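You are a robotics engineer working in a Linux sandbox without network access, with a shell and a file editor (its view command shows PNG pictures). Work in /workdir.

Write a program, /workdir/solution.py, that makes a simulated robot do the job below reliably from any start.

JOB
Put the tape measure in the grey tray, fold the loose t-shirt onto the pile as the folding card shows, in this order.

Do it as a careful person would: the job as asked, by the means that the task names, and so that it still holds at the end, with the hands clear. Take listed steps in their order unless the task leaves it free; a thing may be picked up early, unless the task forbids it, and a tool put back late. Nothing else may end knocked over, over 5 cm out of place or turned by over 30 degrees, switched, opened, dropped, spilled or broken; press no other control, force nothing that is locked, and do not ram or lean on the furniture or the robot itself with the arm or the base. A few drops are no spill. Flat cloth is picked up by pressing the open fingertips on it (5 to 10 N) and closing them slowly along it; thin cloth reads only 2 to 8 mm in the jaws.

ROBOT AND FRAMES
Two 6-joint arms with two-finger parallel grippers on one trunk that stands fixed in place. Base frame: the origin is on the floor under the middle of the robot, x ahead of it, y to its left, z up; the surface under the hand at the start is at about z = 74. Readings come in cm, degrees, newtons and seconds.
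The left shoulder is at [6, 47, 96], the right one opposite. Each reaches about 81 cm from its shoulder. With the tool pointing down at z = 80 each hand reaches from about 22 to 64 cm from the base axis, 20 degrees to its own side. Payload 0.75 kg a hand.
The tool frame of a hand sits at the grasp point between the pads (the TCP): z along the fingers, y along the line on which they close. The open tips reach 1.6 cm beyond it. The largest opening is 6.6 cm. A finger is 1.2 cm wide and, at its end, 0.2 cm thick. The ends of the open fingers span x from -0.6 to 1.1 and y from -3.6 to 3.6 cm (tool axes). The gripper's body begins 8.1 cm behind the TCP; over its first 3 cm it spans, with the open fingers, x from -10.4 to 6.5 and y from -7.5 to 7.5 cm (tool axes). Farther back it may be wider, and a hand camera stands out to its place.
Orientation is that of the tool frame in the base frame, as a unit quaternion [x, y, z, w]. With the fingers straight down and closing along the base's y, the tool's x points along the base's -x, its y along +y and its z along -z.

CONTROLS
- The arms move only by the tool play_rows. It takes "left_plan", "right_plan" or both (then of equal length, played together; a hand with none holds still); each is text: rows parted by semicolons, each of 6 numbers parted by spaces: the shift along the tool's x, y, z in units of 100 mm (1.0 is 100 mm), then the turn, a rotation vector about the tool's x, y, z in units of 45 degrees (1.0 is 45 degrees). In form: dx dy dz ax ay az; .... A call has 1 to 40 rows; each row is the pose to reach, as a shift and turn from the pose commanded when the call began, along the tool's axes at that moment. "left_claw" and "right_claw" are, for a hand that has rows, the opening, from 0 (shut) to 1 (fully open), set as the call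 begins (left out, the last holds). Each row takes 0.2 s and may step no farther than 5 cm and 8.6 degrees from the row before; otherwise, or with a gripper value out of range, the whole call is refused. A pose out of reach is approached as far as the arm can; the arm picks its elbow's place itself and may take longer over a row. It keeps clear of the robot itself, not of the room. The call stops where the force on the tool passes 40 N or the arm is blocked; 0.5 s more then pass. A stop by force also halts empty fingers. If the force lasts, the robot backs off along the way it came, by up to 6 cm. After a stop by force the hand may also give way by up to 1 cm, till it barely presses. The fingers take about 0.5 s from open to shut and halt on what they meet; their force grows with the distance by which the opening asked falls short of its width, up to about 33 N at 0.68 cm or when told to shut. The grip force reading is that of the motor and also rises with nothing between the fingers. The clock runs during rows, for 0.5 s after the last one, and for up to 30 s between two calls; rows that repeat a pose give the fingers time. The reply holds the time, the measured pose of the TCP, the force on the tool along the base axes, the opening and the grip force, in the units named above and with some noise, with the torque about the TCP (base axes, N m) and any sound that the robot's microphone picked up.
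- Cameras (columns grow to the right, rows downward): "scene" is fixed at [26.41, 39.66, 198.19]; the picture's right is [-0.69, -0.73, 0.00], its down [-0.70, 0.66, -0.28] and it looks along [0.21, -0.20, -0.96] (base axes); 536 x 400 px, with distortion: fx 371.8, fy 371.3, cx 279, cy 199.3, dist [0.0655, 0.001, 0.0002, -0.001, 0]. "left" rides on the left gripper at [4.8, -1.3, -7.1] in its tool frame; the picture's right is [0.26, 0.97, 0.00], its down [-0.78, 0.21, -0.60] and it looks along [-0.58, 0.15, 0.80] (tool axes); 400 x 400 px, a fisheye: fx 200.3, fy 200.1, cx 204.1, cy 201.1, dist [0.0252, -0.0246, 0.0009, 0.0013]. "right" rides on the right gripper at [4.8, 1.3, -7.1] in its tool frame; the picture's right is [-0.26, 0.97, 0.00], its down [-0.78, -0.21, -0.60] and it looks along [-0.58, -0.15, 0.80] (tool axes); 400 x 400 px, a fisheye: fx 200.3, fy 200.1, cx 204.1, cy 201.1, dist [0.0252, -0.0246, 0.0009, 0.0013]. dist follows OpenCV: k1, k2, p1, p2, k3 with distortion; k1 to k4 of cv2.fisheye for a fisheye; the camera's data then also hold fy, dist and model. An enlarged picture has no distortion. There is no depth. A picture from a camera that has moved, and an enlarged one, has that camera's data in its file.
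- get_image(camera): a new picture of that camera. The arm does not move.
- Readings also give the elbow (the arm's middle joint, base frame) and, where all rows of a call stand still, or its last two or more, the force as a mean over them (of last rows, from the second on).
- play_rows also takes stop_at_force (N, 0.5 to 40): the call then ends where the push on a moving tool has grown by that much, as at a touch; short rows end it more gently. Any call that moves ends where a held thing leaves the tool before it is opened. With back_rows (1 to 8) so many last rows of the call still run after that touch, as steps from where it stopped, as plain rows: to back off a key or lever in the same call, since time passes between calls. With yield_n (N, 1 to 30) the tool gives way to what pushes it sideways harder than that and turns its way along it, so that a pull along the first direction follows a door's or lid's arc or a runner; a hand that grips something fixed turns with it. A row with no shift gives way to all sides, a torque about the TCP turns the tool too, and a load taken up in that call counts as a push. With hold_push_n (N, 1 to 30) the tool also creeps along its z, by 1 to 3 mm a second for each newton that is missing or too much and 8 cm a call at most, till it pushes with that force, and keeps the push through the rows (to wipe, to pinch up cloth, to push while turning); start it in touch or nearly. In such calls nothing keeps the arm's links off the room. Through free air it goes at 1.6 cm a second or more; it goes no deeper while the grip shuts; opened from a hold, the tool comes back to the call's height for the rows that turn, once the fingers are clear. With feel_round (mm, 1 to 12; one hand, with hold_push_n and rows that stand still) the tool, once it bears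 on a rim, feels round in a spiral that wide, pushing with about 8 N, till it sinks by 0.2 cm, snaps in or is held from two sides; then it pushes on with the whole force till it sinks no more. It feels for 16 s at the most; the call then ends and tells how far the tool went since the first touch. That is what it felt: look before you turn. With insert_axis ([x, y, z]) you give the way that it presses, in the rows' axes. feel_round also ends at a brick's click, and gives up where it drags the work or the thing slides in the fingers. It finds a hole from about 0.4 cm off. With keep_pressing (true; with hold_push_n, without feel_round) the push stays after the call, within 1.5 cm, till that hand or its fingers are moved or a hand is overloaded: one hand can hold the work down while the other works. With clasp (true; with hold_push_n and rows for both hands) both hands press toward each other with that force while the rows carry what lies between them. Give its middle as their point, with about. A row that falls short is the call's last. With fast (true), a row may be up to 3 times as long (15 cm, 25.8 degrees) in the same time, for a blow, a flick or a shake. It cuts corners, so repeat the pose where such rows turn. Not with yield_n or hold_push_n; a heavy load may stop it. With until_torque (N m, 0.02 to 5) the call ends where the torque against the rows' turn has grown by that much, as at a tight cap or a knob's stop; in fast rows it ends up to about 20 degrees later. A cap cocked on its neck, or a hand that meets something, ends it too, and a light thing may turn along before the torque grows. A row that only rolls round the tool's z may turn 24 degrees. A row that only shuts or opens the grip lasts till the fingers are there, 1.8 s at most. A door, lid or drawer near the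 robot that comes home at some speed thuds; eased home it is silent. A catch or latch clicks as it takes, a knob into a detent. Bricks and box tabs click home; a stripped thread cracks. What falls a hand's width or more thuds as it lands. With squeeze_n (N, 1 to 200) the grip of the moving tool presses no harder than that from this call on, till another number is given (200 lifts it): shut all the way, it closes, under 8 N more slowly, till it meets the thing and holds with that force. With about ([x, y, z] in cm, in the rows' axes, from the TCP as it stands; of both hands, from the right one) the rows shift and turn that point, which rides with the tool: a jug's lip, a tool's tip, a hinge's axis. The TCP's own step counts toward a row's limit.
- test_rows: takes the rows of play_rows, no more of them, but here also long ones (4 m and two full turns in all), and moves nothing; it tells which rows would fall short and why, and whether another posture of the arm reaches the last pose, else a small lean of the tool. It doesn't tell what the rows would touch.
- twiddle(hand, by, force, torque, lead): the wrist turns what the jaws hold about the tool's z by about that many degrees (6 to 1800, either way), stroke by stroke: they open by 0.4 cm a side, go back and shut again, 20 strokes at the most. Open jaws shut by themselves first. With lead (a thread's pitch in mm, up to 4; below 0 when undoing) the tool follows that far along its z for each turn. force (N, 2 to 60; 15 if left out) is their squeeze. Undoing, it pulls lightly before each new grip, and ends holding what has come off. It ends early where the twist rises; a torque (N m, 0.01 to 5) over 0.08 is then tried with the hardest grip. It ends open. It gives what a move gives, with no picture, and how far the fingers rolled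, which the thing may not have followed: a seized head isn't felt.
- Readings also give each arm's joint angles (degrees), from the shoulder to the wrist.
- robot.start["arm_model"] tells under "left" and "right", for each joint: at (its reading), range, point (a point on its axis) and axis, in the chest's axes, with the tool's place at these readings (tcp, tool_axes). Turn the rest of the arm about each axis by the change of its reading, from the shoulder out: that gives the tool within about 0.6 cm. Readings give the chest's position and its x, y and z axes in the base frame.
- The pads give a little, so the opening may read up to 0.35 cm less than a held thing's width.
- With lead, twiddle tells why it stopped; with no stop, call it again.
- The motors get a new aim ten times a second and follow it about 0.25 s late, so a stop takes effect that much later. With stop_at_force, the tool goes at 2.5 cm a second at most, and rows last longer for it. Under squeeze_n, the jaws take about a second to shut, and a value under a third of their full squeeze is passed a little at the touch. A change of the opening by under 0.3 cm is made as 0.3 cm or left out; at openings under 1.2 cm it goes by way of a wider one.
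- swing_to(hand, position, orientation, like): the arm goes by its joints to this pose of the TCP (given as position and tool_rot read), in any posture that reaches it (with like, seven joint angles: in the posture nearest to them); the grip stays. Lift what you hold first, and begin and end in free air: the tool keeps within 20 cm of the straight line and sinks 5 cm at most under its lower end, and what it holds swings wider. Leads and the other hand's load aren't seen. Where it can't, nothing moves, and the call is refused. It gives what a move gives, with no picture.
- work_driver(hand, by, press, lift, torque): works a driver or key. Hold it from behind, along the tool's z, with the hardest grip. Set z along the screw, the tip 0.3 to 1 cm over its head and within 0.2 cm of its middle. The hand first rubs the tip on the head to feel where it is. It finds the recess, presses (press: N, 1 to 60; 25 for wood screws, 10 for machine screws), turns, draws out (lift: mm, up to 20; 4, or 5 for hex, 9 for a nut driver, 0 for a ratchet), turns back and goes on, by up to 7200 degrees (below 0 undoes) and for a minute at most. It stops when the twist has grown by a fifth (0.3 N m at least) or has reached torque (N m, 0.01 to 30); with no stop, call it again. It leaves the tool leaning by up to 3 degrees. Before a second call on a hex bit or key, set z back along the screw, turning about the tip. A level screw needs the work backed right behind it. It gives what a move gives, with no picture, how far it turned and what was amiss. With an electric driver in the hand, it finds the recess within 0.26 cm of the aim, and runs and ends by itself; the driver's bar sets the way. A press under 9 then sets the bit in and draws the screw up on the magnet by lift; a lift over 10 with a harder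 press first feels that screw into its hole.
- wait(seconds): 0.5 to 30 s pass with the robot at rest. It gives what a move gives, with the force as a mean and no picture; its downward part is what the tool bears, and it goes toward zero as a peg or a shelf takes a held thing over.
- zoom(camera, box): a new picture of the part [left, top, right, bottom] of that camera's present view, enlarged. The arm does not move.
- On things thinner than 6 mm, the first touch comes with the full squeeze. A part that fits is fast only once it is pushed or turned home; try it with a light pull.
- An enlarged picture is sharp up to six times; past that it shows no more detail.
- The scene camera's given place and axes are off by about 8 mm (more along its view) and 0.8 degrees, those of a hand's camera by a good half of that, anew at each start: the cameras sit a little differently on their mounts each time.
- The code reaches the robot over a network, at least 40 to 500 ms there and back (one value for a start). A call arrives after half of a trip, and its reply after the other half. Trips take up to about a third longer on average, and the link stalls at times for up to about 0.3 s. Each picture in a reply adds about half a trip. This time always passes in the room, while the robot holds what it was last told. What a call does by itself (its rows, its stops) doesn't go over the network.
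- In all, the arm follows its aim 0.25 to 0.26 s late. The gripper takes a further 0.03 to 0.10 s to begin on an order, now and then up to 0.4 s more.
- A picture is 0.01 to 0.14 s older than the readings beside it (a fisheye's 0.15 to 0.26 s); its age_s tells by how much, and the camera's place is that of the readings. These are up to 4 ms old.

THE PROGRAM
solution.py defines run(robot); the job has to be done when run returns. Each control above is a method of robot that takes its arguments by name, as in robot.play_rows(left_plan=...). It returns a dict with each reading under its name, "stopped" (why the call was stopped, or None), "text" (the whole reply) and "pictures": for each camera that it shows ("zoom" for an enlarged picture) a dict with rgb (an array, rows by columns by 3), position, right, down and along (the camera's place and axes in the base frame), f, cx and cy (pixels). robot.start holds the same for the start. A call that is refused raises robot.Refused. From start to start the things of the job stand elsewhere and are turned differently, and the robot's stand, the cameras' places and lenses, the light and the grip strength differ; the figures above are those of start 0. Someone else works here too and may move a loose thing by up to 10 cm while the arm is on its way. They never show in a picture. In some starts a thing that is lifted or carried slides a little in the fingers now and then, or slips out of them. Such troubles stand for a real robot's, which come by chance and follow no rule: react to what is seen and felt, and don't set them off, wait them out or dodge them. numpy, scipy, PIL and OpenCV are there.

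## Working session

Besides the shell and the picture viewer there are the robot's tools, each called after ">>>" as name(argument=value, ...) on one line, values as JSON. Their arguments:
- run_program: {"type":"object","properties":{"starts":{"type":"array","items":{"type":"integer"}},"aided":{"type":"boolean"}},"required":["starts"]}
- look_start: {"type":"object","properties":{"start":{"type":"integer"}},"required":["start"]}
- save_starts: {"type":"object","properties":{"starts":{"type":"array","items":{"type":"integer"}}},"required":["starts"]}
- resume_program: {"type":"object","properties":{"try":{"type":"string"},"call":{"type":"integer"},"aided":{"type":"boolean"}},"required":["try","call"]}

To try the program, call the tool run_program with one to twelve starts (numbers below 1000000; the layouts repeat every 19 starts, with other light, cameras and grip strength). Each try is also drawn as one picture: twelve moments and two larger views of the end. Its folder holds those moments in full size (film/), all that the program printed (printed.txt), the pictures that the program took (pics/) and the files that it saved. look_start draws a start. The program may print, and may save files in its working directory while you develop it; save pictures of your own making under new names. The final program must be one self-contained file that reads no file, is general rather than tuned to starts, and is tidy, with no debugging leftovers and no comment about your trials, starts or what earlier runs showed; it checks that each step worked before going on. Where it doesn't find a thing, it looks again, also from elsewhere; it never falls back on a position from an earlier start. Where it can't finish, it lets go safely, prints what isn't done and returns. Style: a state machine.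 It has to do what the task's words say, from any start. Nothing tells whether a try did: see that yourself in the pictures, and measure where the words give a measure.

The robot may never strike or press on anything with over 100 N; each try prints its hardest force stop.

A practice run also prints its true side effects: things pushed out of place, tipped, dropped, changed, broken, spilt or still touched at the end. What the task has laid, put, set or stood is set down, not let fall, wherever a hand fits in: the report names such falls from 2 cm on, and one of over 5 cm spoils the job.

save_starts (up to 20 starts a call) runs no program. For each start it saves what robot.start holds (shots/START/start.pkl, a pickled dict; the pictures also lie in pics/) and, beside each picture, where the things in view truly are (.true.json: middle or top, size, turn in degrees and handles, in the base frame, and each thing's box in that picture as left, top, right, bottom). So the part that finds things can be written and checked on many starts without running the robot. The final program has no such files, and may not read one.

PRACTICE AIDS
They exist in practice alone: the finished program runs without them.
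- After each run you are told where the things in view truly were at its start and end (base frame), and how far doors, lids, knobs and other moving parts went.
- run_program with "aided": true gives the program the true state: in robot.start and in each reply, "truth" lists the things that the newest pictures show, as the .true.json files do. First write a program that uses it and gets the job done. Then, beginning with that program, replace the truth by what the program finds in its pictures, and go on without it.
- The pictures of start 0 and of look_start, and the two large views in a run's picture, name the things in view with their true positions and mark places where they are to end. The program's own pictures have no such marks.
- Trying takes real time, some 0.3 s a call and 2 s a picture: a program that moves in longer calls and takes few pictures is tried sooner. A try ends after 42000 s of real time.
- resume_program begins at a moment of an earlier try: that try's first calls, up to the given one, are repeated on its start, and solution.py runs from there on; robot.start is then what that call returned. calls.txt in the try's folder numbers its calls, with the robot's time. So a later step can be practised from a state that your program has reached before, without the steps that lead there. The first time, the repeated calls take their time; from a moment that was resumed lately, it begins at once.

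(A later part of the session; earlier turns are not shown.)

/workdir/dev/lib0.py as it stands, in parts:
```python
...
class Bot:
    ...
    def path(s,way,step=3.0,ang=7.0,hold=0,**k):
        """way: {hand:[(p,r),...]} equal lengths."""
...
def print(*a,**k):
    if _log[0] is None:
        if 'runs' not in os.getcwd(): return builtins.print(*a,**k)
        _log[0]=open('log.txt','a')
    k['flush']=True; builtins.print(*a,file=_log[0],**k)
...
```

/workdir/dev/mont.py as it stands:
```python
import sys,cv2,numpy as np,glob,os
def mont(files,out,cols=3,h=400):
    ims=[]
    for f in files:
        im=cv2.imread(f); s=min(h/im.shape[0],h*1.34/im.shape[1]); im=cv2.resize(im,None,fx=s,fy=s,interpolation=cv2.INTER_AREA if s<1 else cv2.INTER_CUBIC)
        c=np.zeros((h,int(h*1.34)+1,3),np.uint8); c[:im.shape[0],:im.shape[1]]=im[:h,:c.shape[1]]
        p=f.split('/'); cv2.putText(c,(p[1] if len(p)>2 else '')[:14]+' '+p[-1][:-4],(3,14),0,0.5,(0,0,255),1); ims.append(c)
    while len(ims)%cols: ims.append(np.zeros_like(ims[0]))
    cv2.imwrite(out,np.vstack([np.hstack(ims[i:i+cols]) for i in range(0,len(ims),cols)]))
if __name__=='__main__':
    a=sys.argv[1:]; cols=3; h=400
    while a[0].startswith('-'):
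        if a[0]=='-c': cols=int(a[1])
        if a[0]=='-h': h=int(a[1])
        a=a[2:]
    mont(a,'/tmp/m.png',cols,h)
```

View /tmp/m.png

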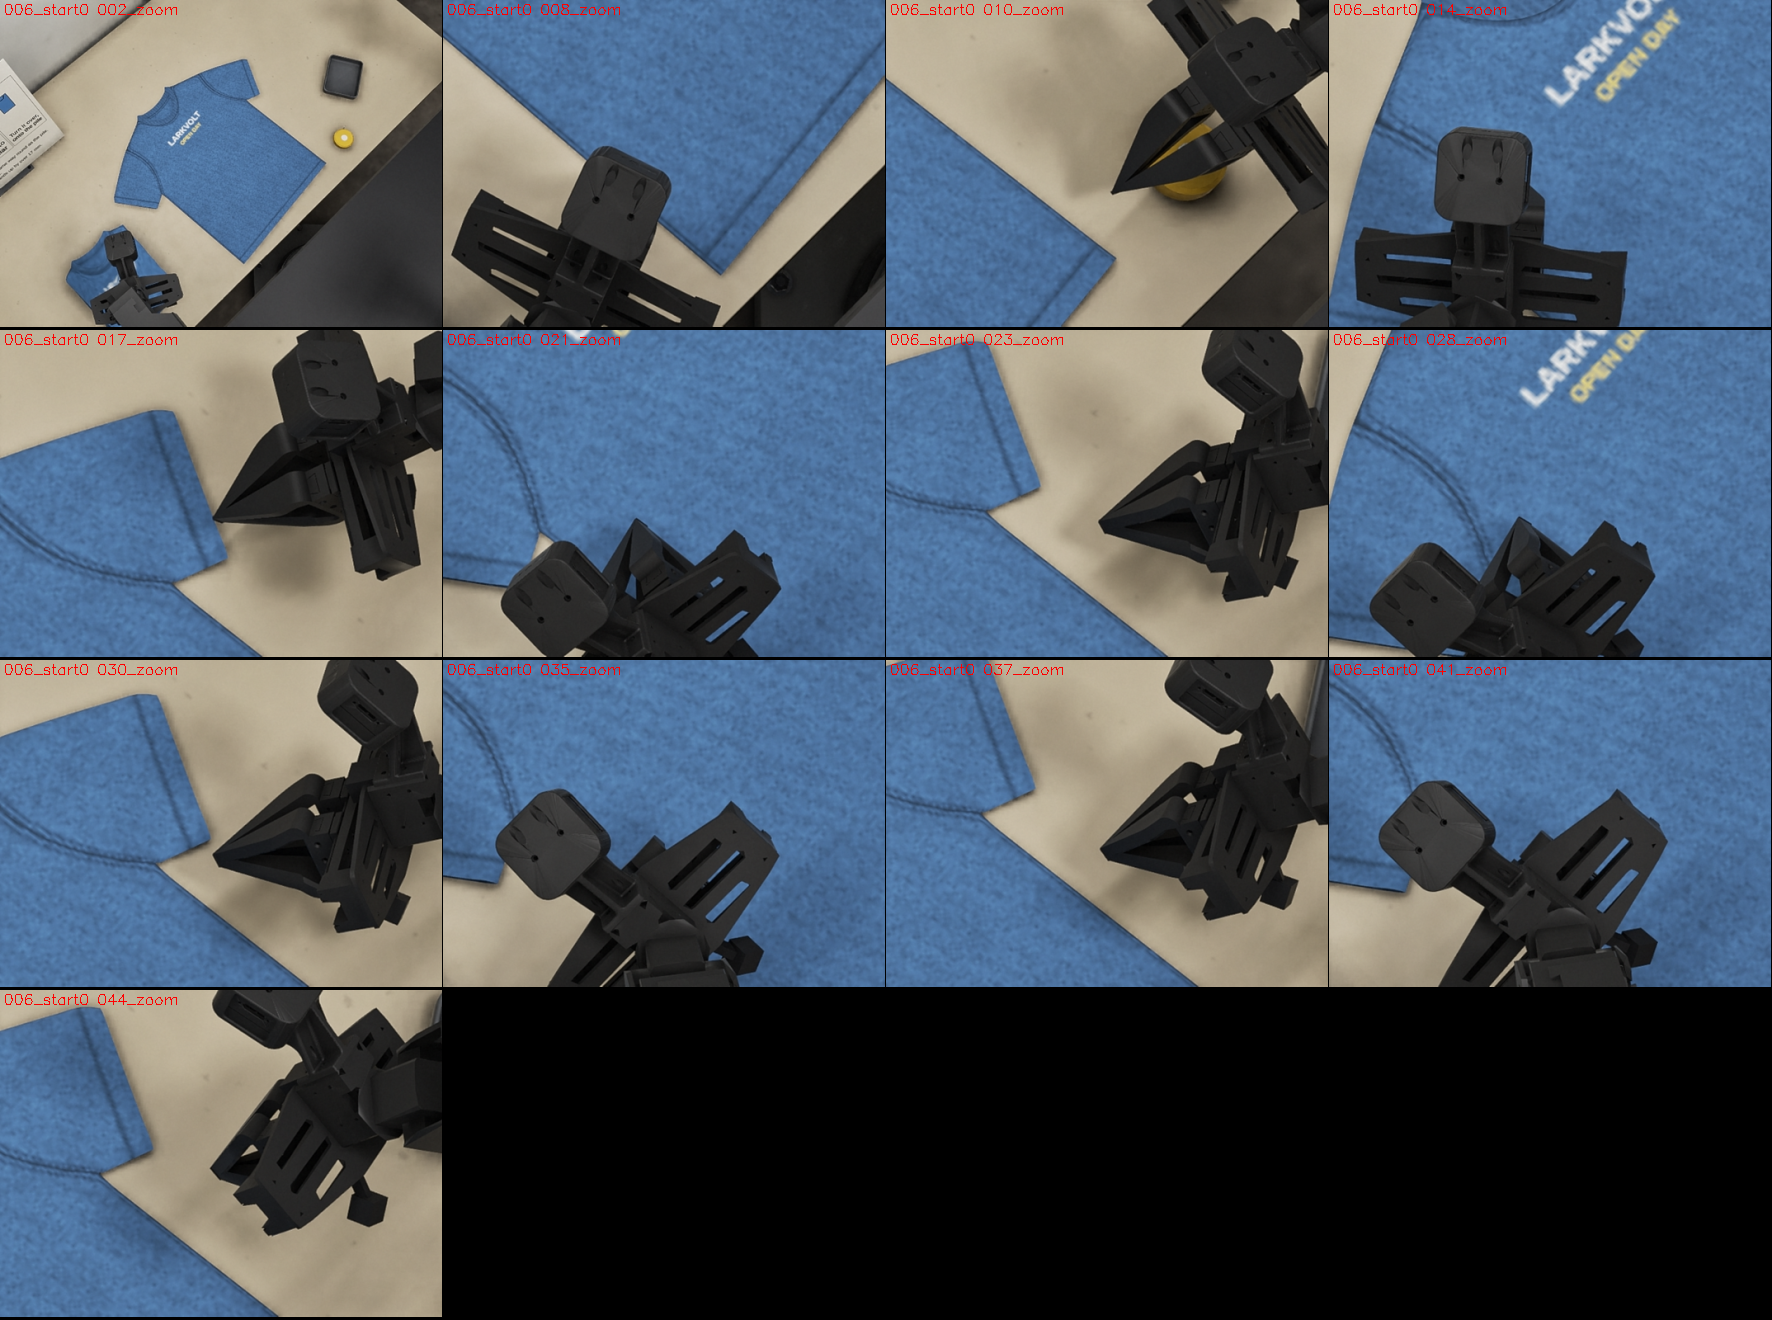

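```bash
cd /workdir; cat > /tmp/a.py <<'E'
import pickle,sys,glob
sys.path.insert(0,'dev')
from lib0 import *
for n in range(19):
    s=pickle.load(open(f'shots/{n}/start.pkl','rb')); c=s['pictures']['scene']
    print(n,np.array(c['position']),np.array(c['along']),c['f'])
E
python3 /tmp/a.py; python3 dev/mont.py -c 4 -h 330 runs/006_start*/pics/002_zoom.png
```

```text
0 [ 26.41  39.66 198.19] [ 0.21 -0.2  -0.96] 371.8
1 [  5.95 -42.02 168.13] [ 0.39  0.49 -0.78] 356.4
2 [ -39.88 -102.02  197.81] [ 0.49  0.62 -0.61] 533.9
3 [  1.18 -40.9  174.3 ] [ 0.43  0.4  -0.81] 345.3
4 [  3.21 -67.28 195.45] [ 0.32  0.56 -0.76] 485.5
5 [ 17.76  18.41 193.65] [ 0.25 -0.   -0.97] 433.9
6 [-14.06   1.82 147.77] [ 0.45  0.12 -0.89] 223.7
7 [ 20.46 -14.05 191.25] [ 0.24  0.2  -0.95] 283.7
8 [  7.09  56.31 222.51] [ 0.3  -0.27 -0.92] 490.0
9 [ 14.5  -43.82 173.57] [ 0.24  0.52 -0.82] 333.8
10 [ 17.56  30.23 193.55] [ 0.29 -0.12 -0.95] 360.6
11 [  0.12  66.75 178.28] [ 0.46 -0.44 -0.77] 353.9
12 [ 24.43  18.87 196.58] [ 0.17  0.   -0.99] 450.5
13 [ -2.89 -28.85 181.13] [ 0.44  0.3  -0.85] 344.6
14 [-11.88 -61.12 197.87] [ 0.44  0.49 -0.75] 533.3
15 [ -3.56 -35.21 177.51] [ 0.47  0.35 -0.81] 381.3
16 [-12.02   1.54 150.08] [ 0.69  0.12 -0.71] 201.7
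17 [ -3.43 -18.39 222.77] [ 0.34  0.19 -0.92] 440.3
18 [ 29.12  42.11 195.26] [ 0.22 -0.26 -0.94] 358.6
```

View /tmp/m.png

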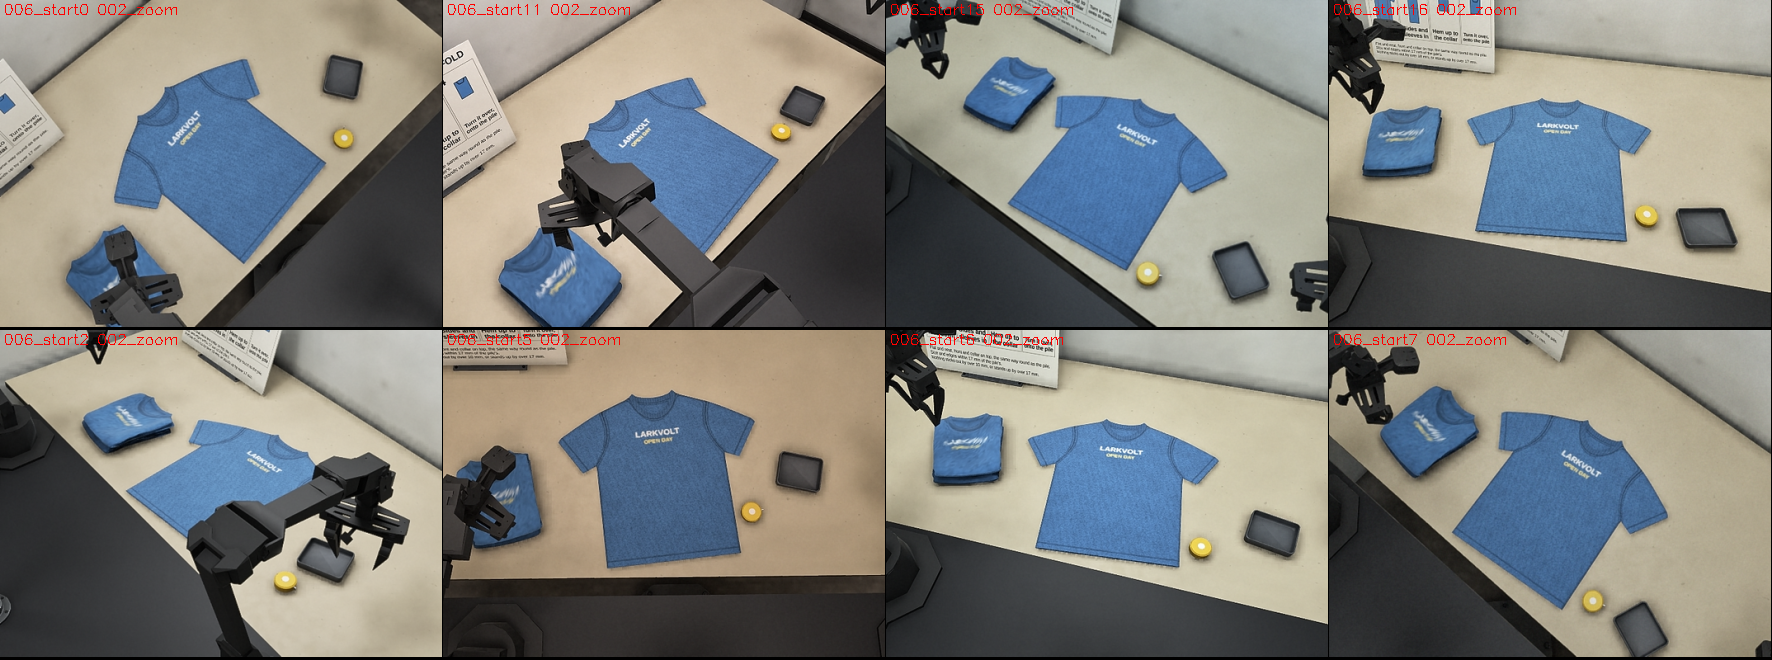

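```bash
cd /workdir; cat runs/005_start8/solution.py; ls runs/005_start8 runs/005_start12; python3 dev/mont.py -c 4 -h 330 runs/005_start8/v*.png runs/005_start12/v*.png
```

```text
import sys; sys.path.insert(0,'/workdir/dev')
from lib0 import *
B=['left','right']
def run(robot):
    v=startno(); b=Bot(robot); print(time.ctime())
    def both(way,**k):
        k.setdefault('step',4.0); k.setdefault('ang',8.4)
        return b.tips({h:[(p,fit(h,p,r)) for p,r in way[h]] for h in way},**k)
    shut=dict(left_claw=0,right_claw=0)
    if v in (0,8,5,12,10,7):
        if v in (0,8):
            g={'right':(V(59.1,-11.1,74),ori(165,-28)),'left':(V(29.1,-7.8,74),ori(-84,25))}; turn=-96
        else:
            g={'left':(V(54.6,30.7,74),ori(37,0)),'right':(V(26,21,74),ori(88,42))}; turn=72
        if v in(8,12): g[[h for h in B if g[h][0][0]>40][0]][0][:]+= V(2.0,-1.0,0) if v==8 else V(2.3,1.7,0)
        both({h:[(g[h][0]+[0,0,12],g[h][1])] for h in B},step=12,ang=20,fast=True)
        b.pinch(g); b.cam('left'); b.cam('right')
        mid=(g['left'][0]+g['right'][0])/2
        def P(x,y,z,a,flip=None):
            o={}
            for h in B:
                o[h]=(V(x,y,z)+rz(a).apply(g[h][0]-mid),rz(a)*g[h][1])
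            return o
        def mv(*ps,**k): both({h:[p[h] for p in ps] for h in B},**k)
        if v in(0,8):
            mv(P(mid[0],mid[1]+2,80,0),P(42,-3,95,-15),P(36,2,110,-45),P(26,6,120,-75),P(20,8,124,turn),**shut); b.show('up'); b.look((35,3,90),38,'hang')
            mv(P(24,8,119,turn),P(45,8,99,turn),P(62,7,84,turn)); b.show('mid'); b.look(tag='mid')
            mv(P(68,6,80,turn),step=2.5); b.show('end'); b.look(tag='end')
            ch,hh='right','left'; sg=1
        elif v in(5,12):
            mv(P(mid[0],mid[1]-3,80,0),P(40,15,95,12),P(35,6,110,35),P(26,0,120,60),P(20,-2,124,turn),**shut); b.show('up'); b.look((35,3,90),38,'hang')
            mv(P(24,-2,119,turn),P(45,-2,99,turn),P(61,-2,84,turn)); b.show('mid'); b.look(tag='mid')
            mv(P(66,-2,79,turn),step=2.5); b.show('end'); b.look(tag='end')
            ch,hh='left','right'
        else:
            mv(P(mid[0],mid[1]-3,80,0),P(40,18,100,0),P(38,17,115,0),P(36,21,124,0),**shut); b.show('up'); b.look((40,15,90),38,'hang')
            mv(P(37,19,118,0),P(37,5,102,0),P(37,-7,88,0)); b.show('mid'); b.look(tag='mid')
            mv(P(36,-13,84,0),step=2.5); b.show('end'); b.look(tag='end')
        # fold back
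        pc,ph=b.tip('right' if v in(0,8) else 'left'),b.tip('left' if v in(0,8) else 'right')
        ch,hh=('right','left') if v in(0,8) else ('left','right')
        d=V(-1,0,0) if v in(0,8,5,12) else V(0,1,0)
        a=turn if v in(0,8,5,12) else 0
        def Q(p,dist,z): return (p+d*dist)*[1,1,0]+[0,0,z]
        r1={h:rz(a+(12 if v in(0,8) else -12)*0)*g[h][1] for h in B}
        both({ch:[(Q(pc,8,84),r1[ch]),(Q(pc,15,82),r1[ch]),(Q(pc,22,75.5),r1[ch])],hh:[(Q(ph,3,80),r1[hh]),(Q(ph,6,79),r1[hh]),(Q(ph,9,75.3),r1[hh])]},step=2.5); b.show('fold')
        b.still(B,1,claw=0.7); b.show('open')
        b.away(); b.look(tag='done')
    elif v in (18,17):
        c=V(42,6,0); a0={18:25,17:0}[v]
        pts={'left':V(0,13,0),'right':V(0,-13,0)} if v==17 else {'left':V(8,12,0),'right':V(-8,-11,0)}
        def P(a,sh): return {h:(c+sh+rz(a).apply(pts[h])+[0,0,74.8],ori(a+(20 if v==17 else -20),0)) for h in B}
        g=P(0,0)
        both({h:[(g[h][0]+[0,0,10],g[h][1])] for h in B},step=12,ang=20,fast=True)
        both({h:[g[h]] for h in B},step=3)
        b.still(B,5,hold_push_n=4); b.show('push'); b.look(tag='a')
        sg=1 if v==17 else -1
        for a in (20,40):
            z={h:b.tip(h)[2] for h in B}
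            q=P(sg*a,V(-a*0.1,-a*0.1*sg,0))
            b.tips({h:[(q[h][0]*[1,1,0]+[0,0,z[h]],q[h][1])] for h in B},step=1.0,hold_push_n=4); b.show('turn'); b.look(tag='t')
        b.away(); b.look(tag='done')
    elif v in (3,13):
        lam={3:55,13:40}[v]; w=3.0
        # scoop both side seams, then fold them in
        e={'left':V(33,24.1,74),'right':V(34,-9.25,74)}; head={'left':-84,'right':96}
        R={'left':ori(head['left']+90,0,-lam),'right':ori(head['right']-90,0,lam)}
        def T(h,fwd,z):
            low=V(0.3,(w/2+.2)*(1 if h=='left' else -1),1.6)
            return (e[h]+hd(head[h])*fwd+[0,0,z]-R[h].apply(low),R[h])
        if v==13: e['right']=V(46,-8,74)
        e['left']=V(42,25,74); e['right']=V(44,-8.2,74)
        b.path({h:[T(h,-2,10)] for h in B},step=12,ang=20,fast=True,left_claw=w/6.6,right_claw=w/6.6); b.show('above')
        b.path({h:[T(h,-2,0.5)] for h in B},step=2.5); b.show('low')
        for h in B:
            ax=[float(x) for x in b.rot(h).inv().apply([0,0,-1])]
            b.still(h,4,hold_push_n=3,insert_axis=ax); b.show('push')
            b.path({h:[(b.pos(h)+hd(head[h])*4.5,None)]},step=0.7,hold_push_n=3,insert_axis=ax); b.show('slide'); b.cam(h)
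        b.look((42,8,76),22,'slid')
        b.still(B,2,claw=0); b.show('close'); b.cam('left'); b.cam('right')
        b.path({h:[(b.pos(h)+[0,0,6],None)] for h in B},step=2,**shut); b.show('lift'); b.cam('left'); b.cam('right'); b.look((42,8,76),22,'lift')
    else:
        # one-handed side fold of the left side by the left arm
        g={'left':(V(54.6,30.7,74),ori(37,0))}
        both({'left':[(g['left'][0]+[0,0,12],g['left'][1])],'right':[([30,-35,100],ori(0))]},step=12,ang=20,fast=True)
        def sleeve():
            b.pinch(g,w=4); b.cam('left')
            both({'left':[(V(54.8,27,82),ori(30)),(V(55.5,19,85),ori(6,0,-0)),(V(56,12,82),ori(-20,0,5)),(V(56.5,7.5,75.6),ori(-25,0,5))]},step=2.5,left_claw=0); b.show('fold'); b.cam('left')
            b.still('left',1,claw=0.6); b.cam('left')
            both({'left':[(V(56,5,84),ori(-25,0,5)),(V(35,28,88),ori(6))]},step=4.5); b.look(tag='sleeve')
        def hem():
            t=[x for x in b.truth if x['name']=='blue t-shirt'][0]; c=V(*t['own_corners'][0])*[1,1,0]+[3,-1,74]
            b.pinch({'left':(c,ori(6,0,-20*0))},w=4); b.cam('left')
            both({'left':[(V(27.5,19.5,79),ori(6)),(V(27.8,15,80),ori(6,0,20)),(V(28.3,11.5,75.4),ori(6,0,35))]},step=2,left_claw=0); b.show('fold'); b.cam('left')
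            b.still('left',1,claw=0.6); b.cam('left')
            both({'left':[(V(28.3,9,79),ori(6,0,35)),(V(30,12,88),ori(6))]},step=4.5)
        b.look(tag='first')
        if v==1: sleeve(); hem()
        else: hem(); b.look(tag='hem'); sleeve()
        b.away(); b.look(tag='done')
    print(time.ctime())
runs/005_start12:
calls.txt
film
film.png
log.txt
pics
printed.txt
solution.py
v01_l.png
v02_r.png
v03_hang.png
v04_mid.png
v05_end.png
v06_done.png

runs/005_start8:
calls.txt
film
film.png
log.txt
pics
printed.txt
solution.py
v01_l.png
v02_r.png
v03_hang.png
v04_mid.png
v05_end.png
v06_done.png
```

View /tmp/m.png

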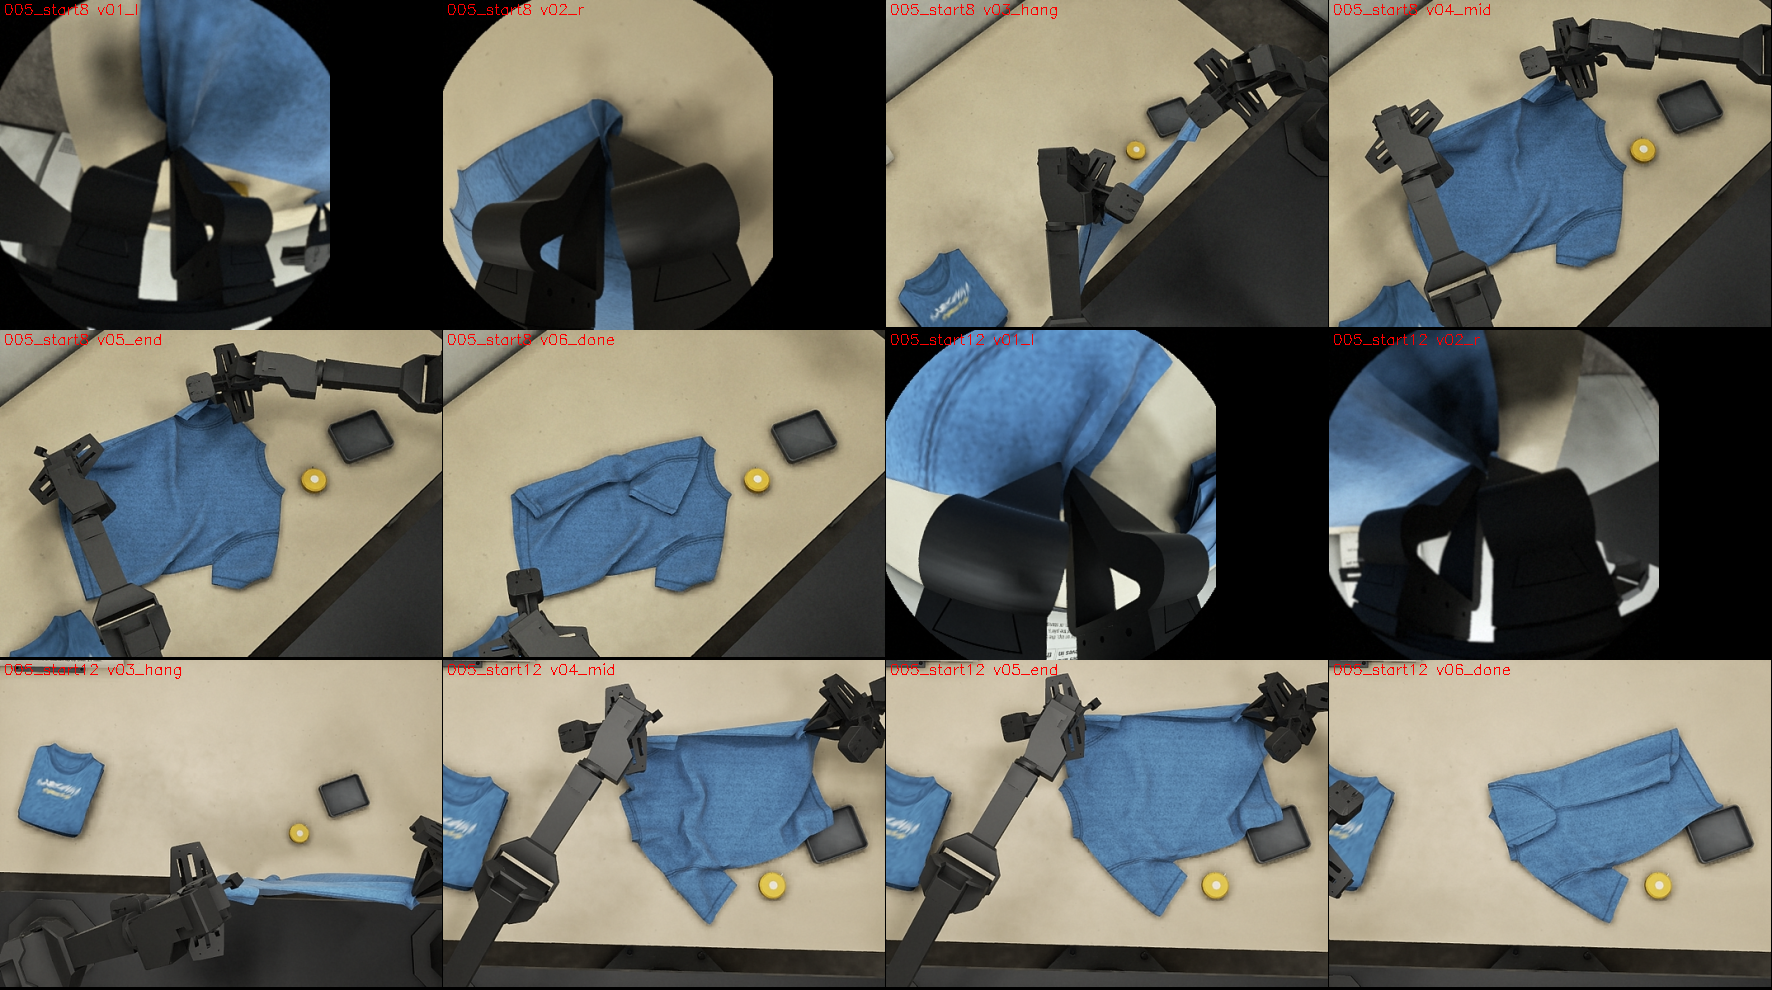

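```bash
cd /workdir; cat runs/005_start13/log.txt | cut -c1-230; python3 dev/mont.py -c 4 -h 330 runs/005_start3/v*.png runs/005_start13/v*.png
```

```text
Wed Dec 30 14:17:04 2026
#1 above t=1.4 real=2 stop=None
    l tip=[41.5  25.28 85.66] z=[ 0.07 -0.64 -0.76] F=[1.6, 0.0, 1.2] w=3.0 g=0.1
    r tip=[43.35 -8.64 85.04] z=[-0.07  0.63 -0.78] F=[-2.4, -2.5, 1.1] w=3.0 g=0.1
#2 low t=3.4 real=3 stop=None
    l tip=[41.66 25.56 75.34] z=[ 0.06 -0.65 -0.76] F=[-4.6, 1.2, 3.1] w=3.0 g=0.2
    r tip=[44.32 -8.97 75.87] z=[-0.07  0.65 -0.76] F=[-5.5, -2.6, 4.0] w=3.0 g=0.0
#3 push t=5.2 real=3 stop=None
    l tip=[41.73 25.58 74.78] z=[ 0.05 -0.65 -0.76] F=[-3.2, 2.3, 3.6] w=3.0 g=0.0
    r tip=[44.41 -8.98 75.89] z=[-0.07  0.65 -0.76] F=[-4.6, -2.3, 3.2] w=3.0 g=0.0
#4 slide t=7.5 real=25 stop=None
    l tip=[42.26 21.32 74.92] z=[ 0.06 -0.65 -0.76] F=[-4.7, 2.3, 3.6] w=3.0 g=0.1
    r tip=[44.48 -8.97 75.89] z=[-0.07  0.65 -0.76] F=[-4.0, -2.7, 2.6] w=3.0 g=0.0
#6 push t=9.9 real=47 stop=None
    l tip=[42.31 21.29 74.91] z=[ 0.06 -0.65 -0.76] F=[-3.3, 2.7, 3.3] w=3.0 g=0.1
    r tip=[44.47 -8.98 75.34] z=[-0.06  0.65 -0.76] F=[-10.3, -7.8, 10.3] w=2.98 g=0.1
#7 slide t=12.3 real=70 stop=None
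    l tip=[42.34 21.26 74.91] z=[ 0.06 -0.65 -0.76] F=[-2.8, 1.8, 3.3] w=3.0 g=0.1
    r tip=[44.94 -5.41 75.33] z=[-0.05  0.65 -0.76] F=[-8.1, -11.0, 8.8] w=3.0 g=0.1
    SHIRT {'centre': [49.1, 9.0, 74.3], 'top_z': 76.1, 'own_corners': [[24.9, 23.3, 74.2], [28.1, -10.0, 74.2], [63.1, -14.8, 74.3], [57.2, 35.1, 74.3]], 'lies_open': 1.0, 'neck': [69.3, 11.2, 74.2]}
#10 close t=15.1 real=47 stop=None
    l tip=[42.37 21.26 74.9 ] z=[ 0.06 -0.65 -0.76] F=[-2.5, 1.4, 3.2] w=0.28 g=33.3
    r tip=[44.11 -4.59 74.99] z=[-0.07  0.65 -0.76] F=[-4.4, -4.2, 3.3] w=0.35 g=33.2
#13 lift t=17.9 real=42 stop=None
    l tip=[42.42 21.25 80.  ] z=[ 0.05 -0.64 -0.76] F=[6.0, -2.0, -4.2] w=0.28 g=33.2
    r tip=[44.15 -4.64 79.66] z=[-0.07  0.64 -0.76] F=[7.0, 5.3, -4.7] w=0.35 g=33.1
    SHIRT {'centre': [48.4, 8.9, 75.2], 'top_z': 81.4, 'own_corners': [[27.1, 23.9, 74.2], [29.1, -9.4, 74.4], [59.8, -14.6, 74.2], [55.0, 34.1, 74.1]], 'lies_open': 0.93, 'neck': [67.7, 10.8, 74.2]}
Wed Dec 30 14:22:52 2026
```

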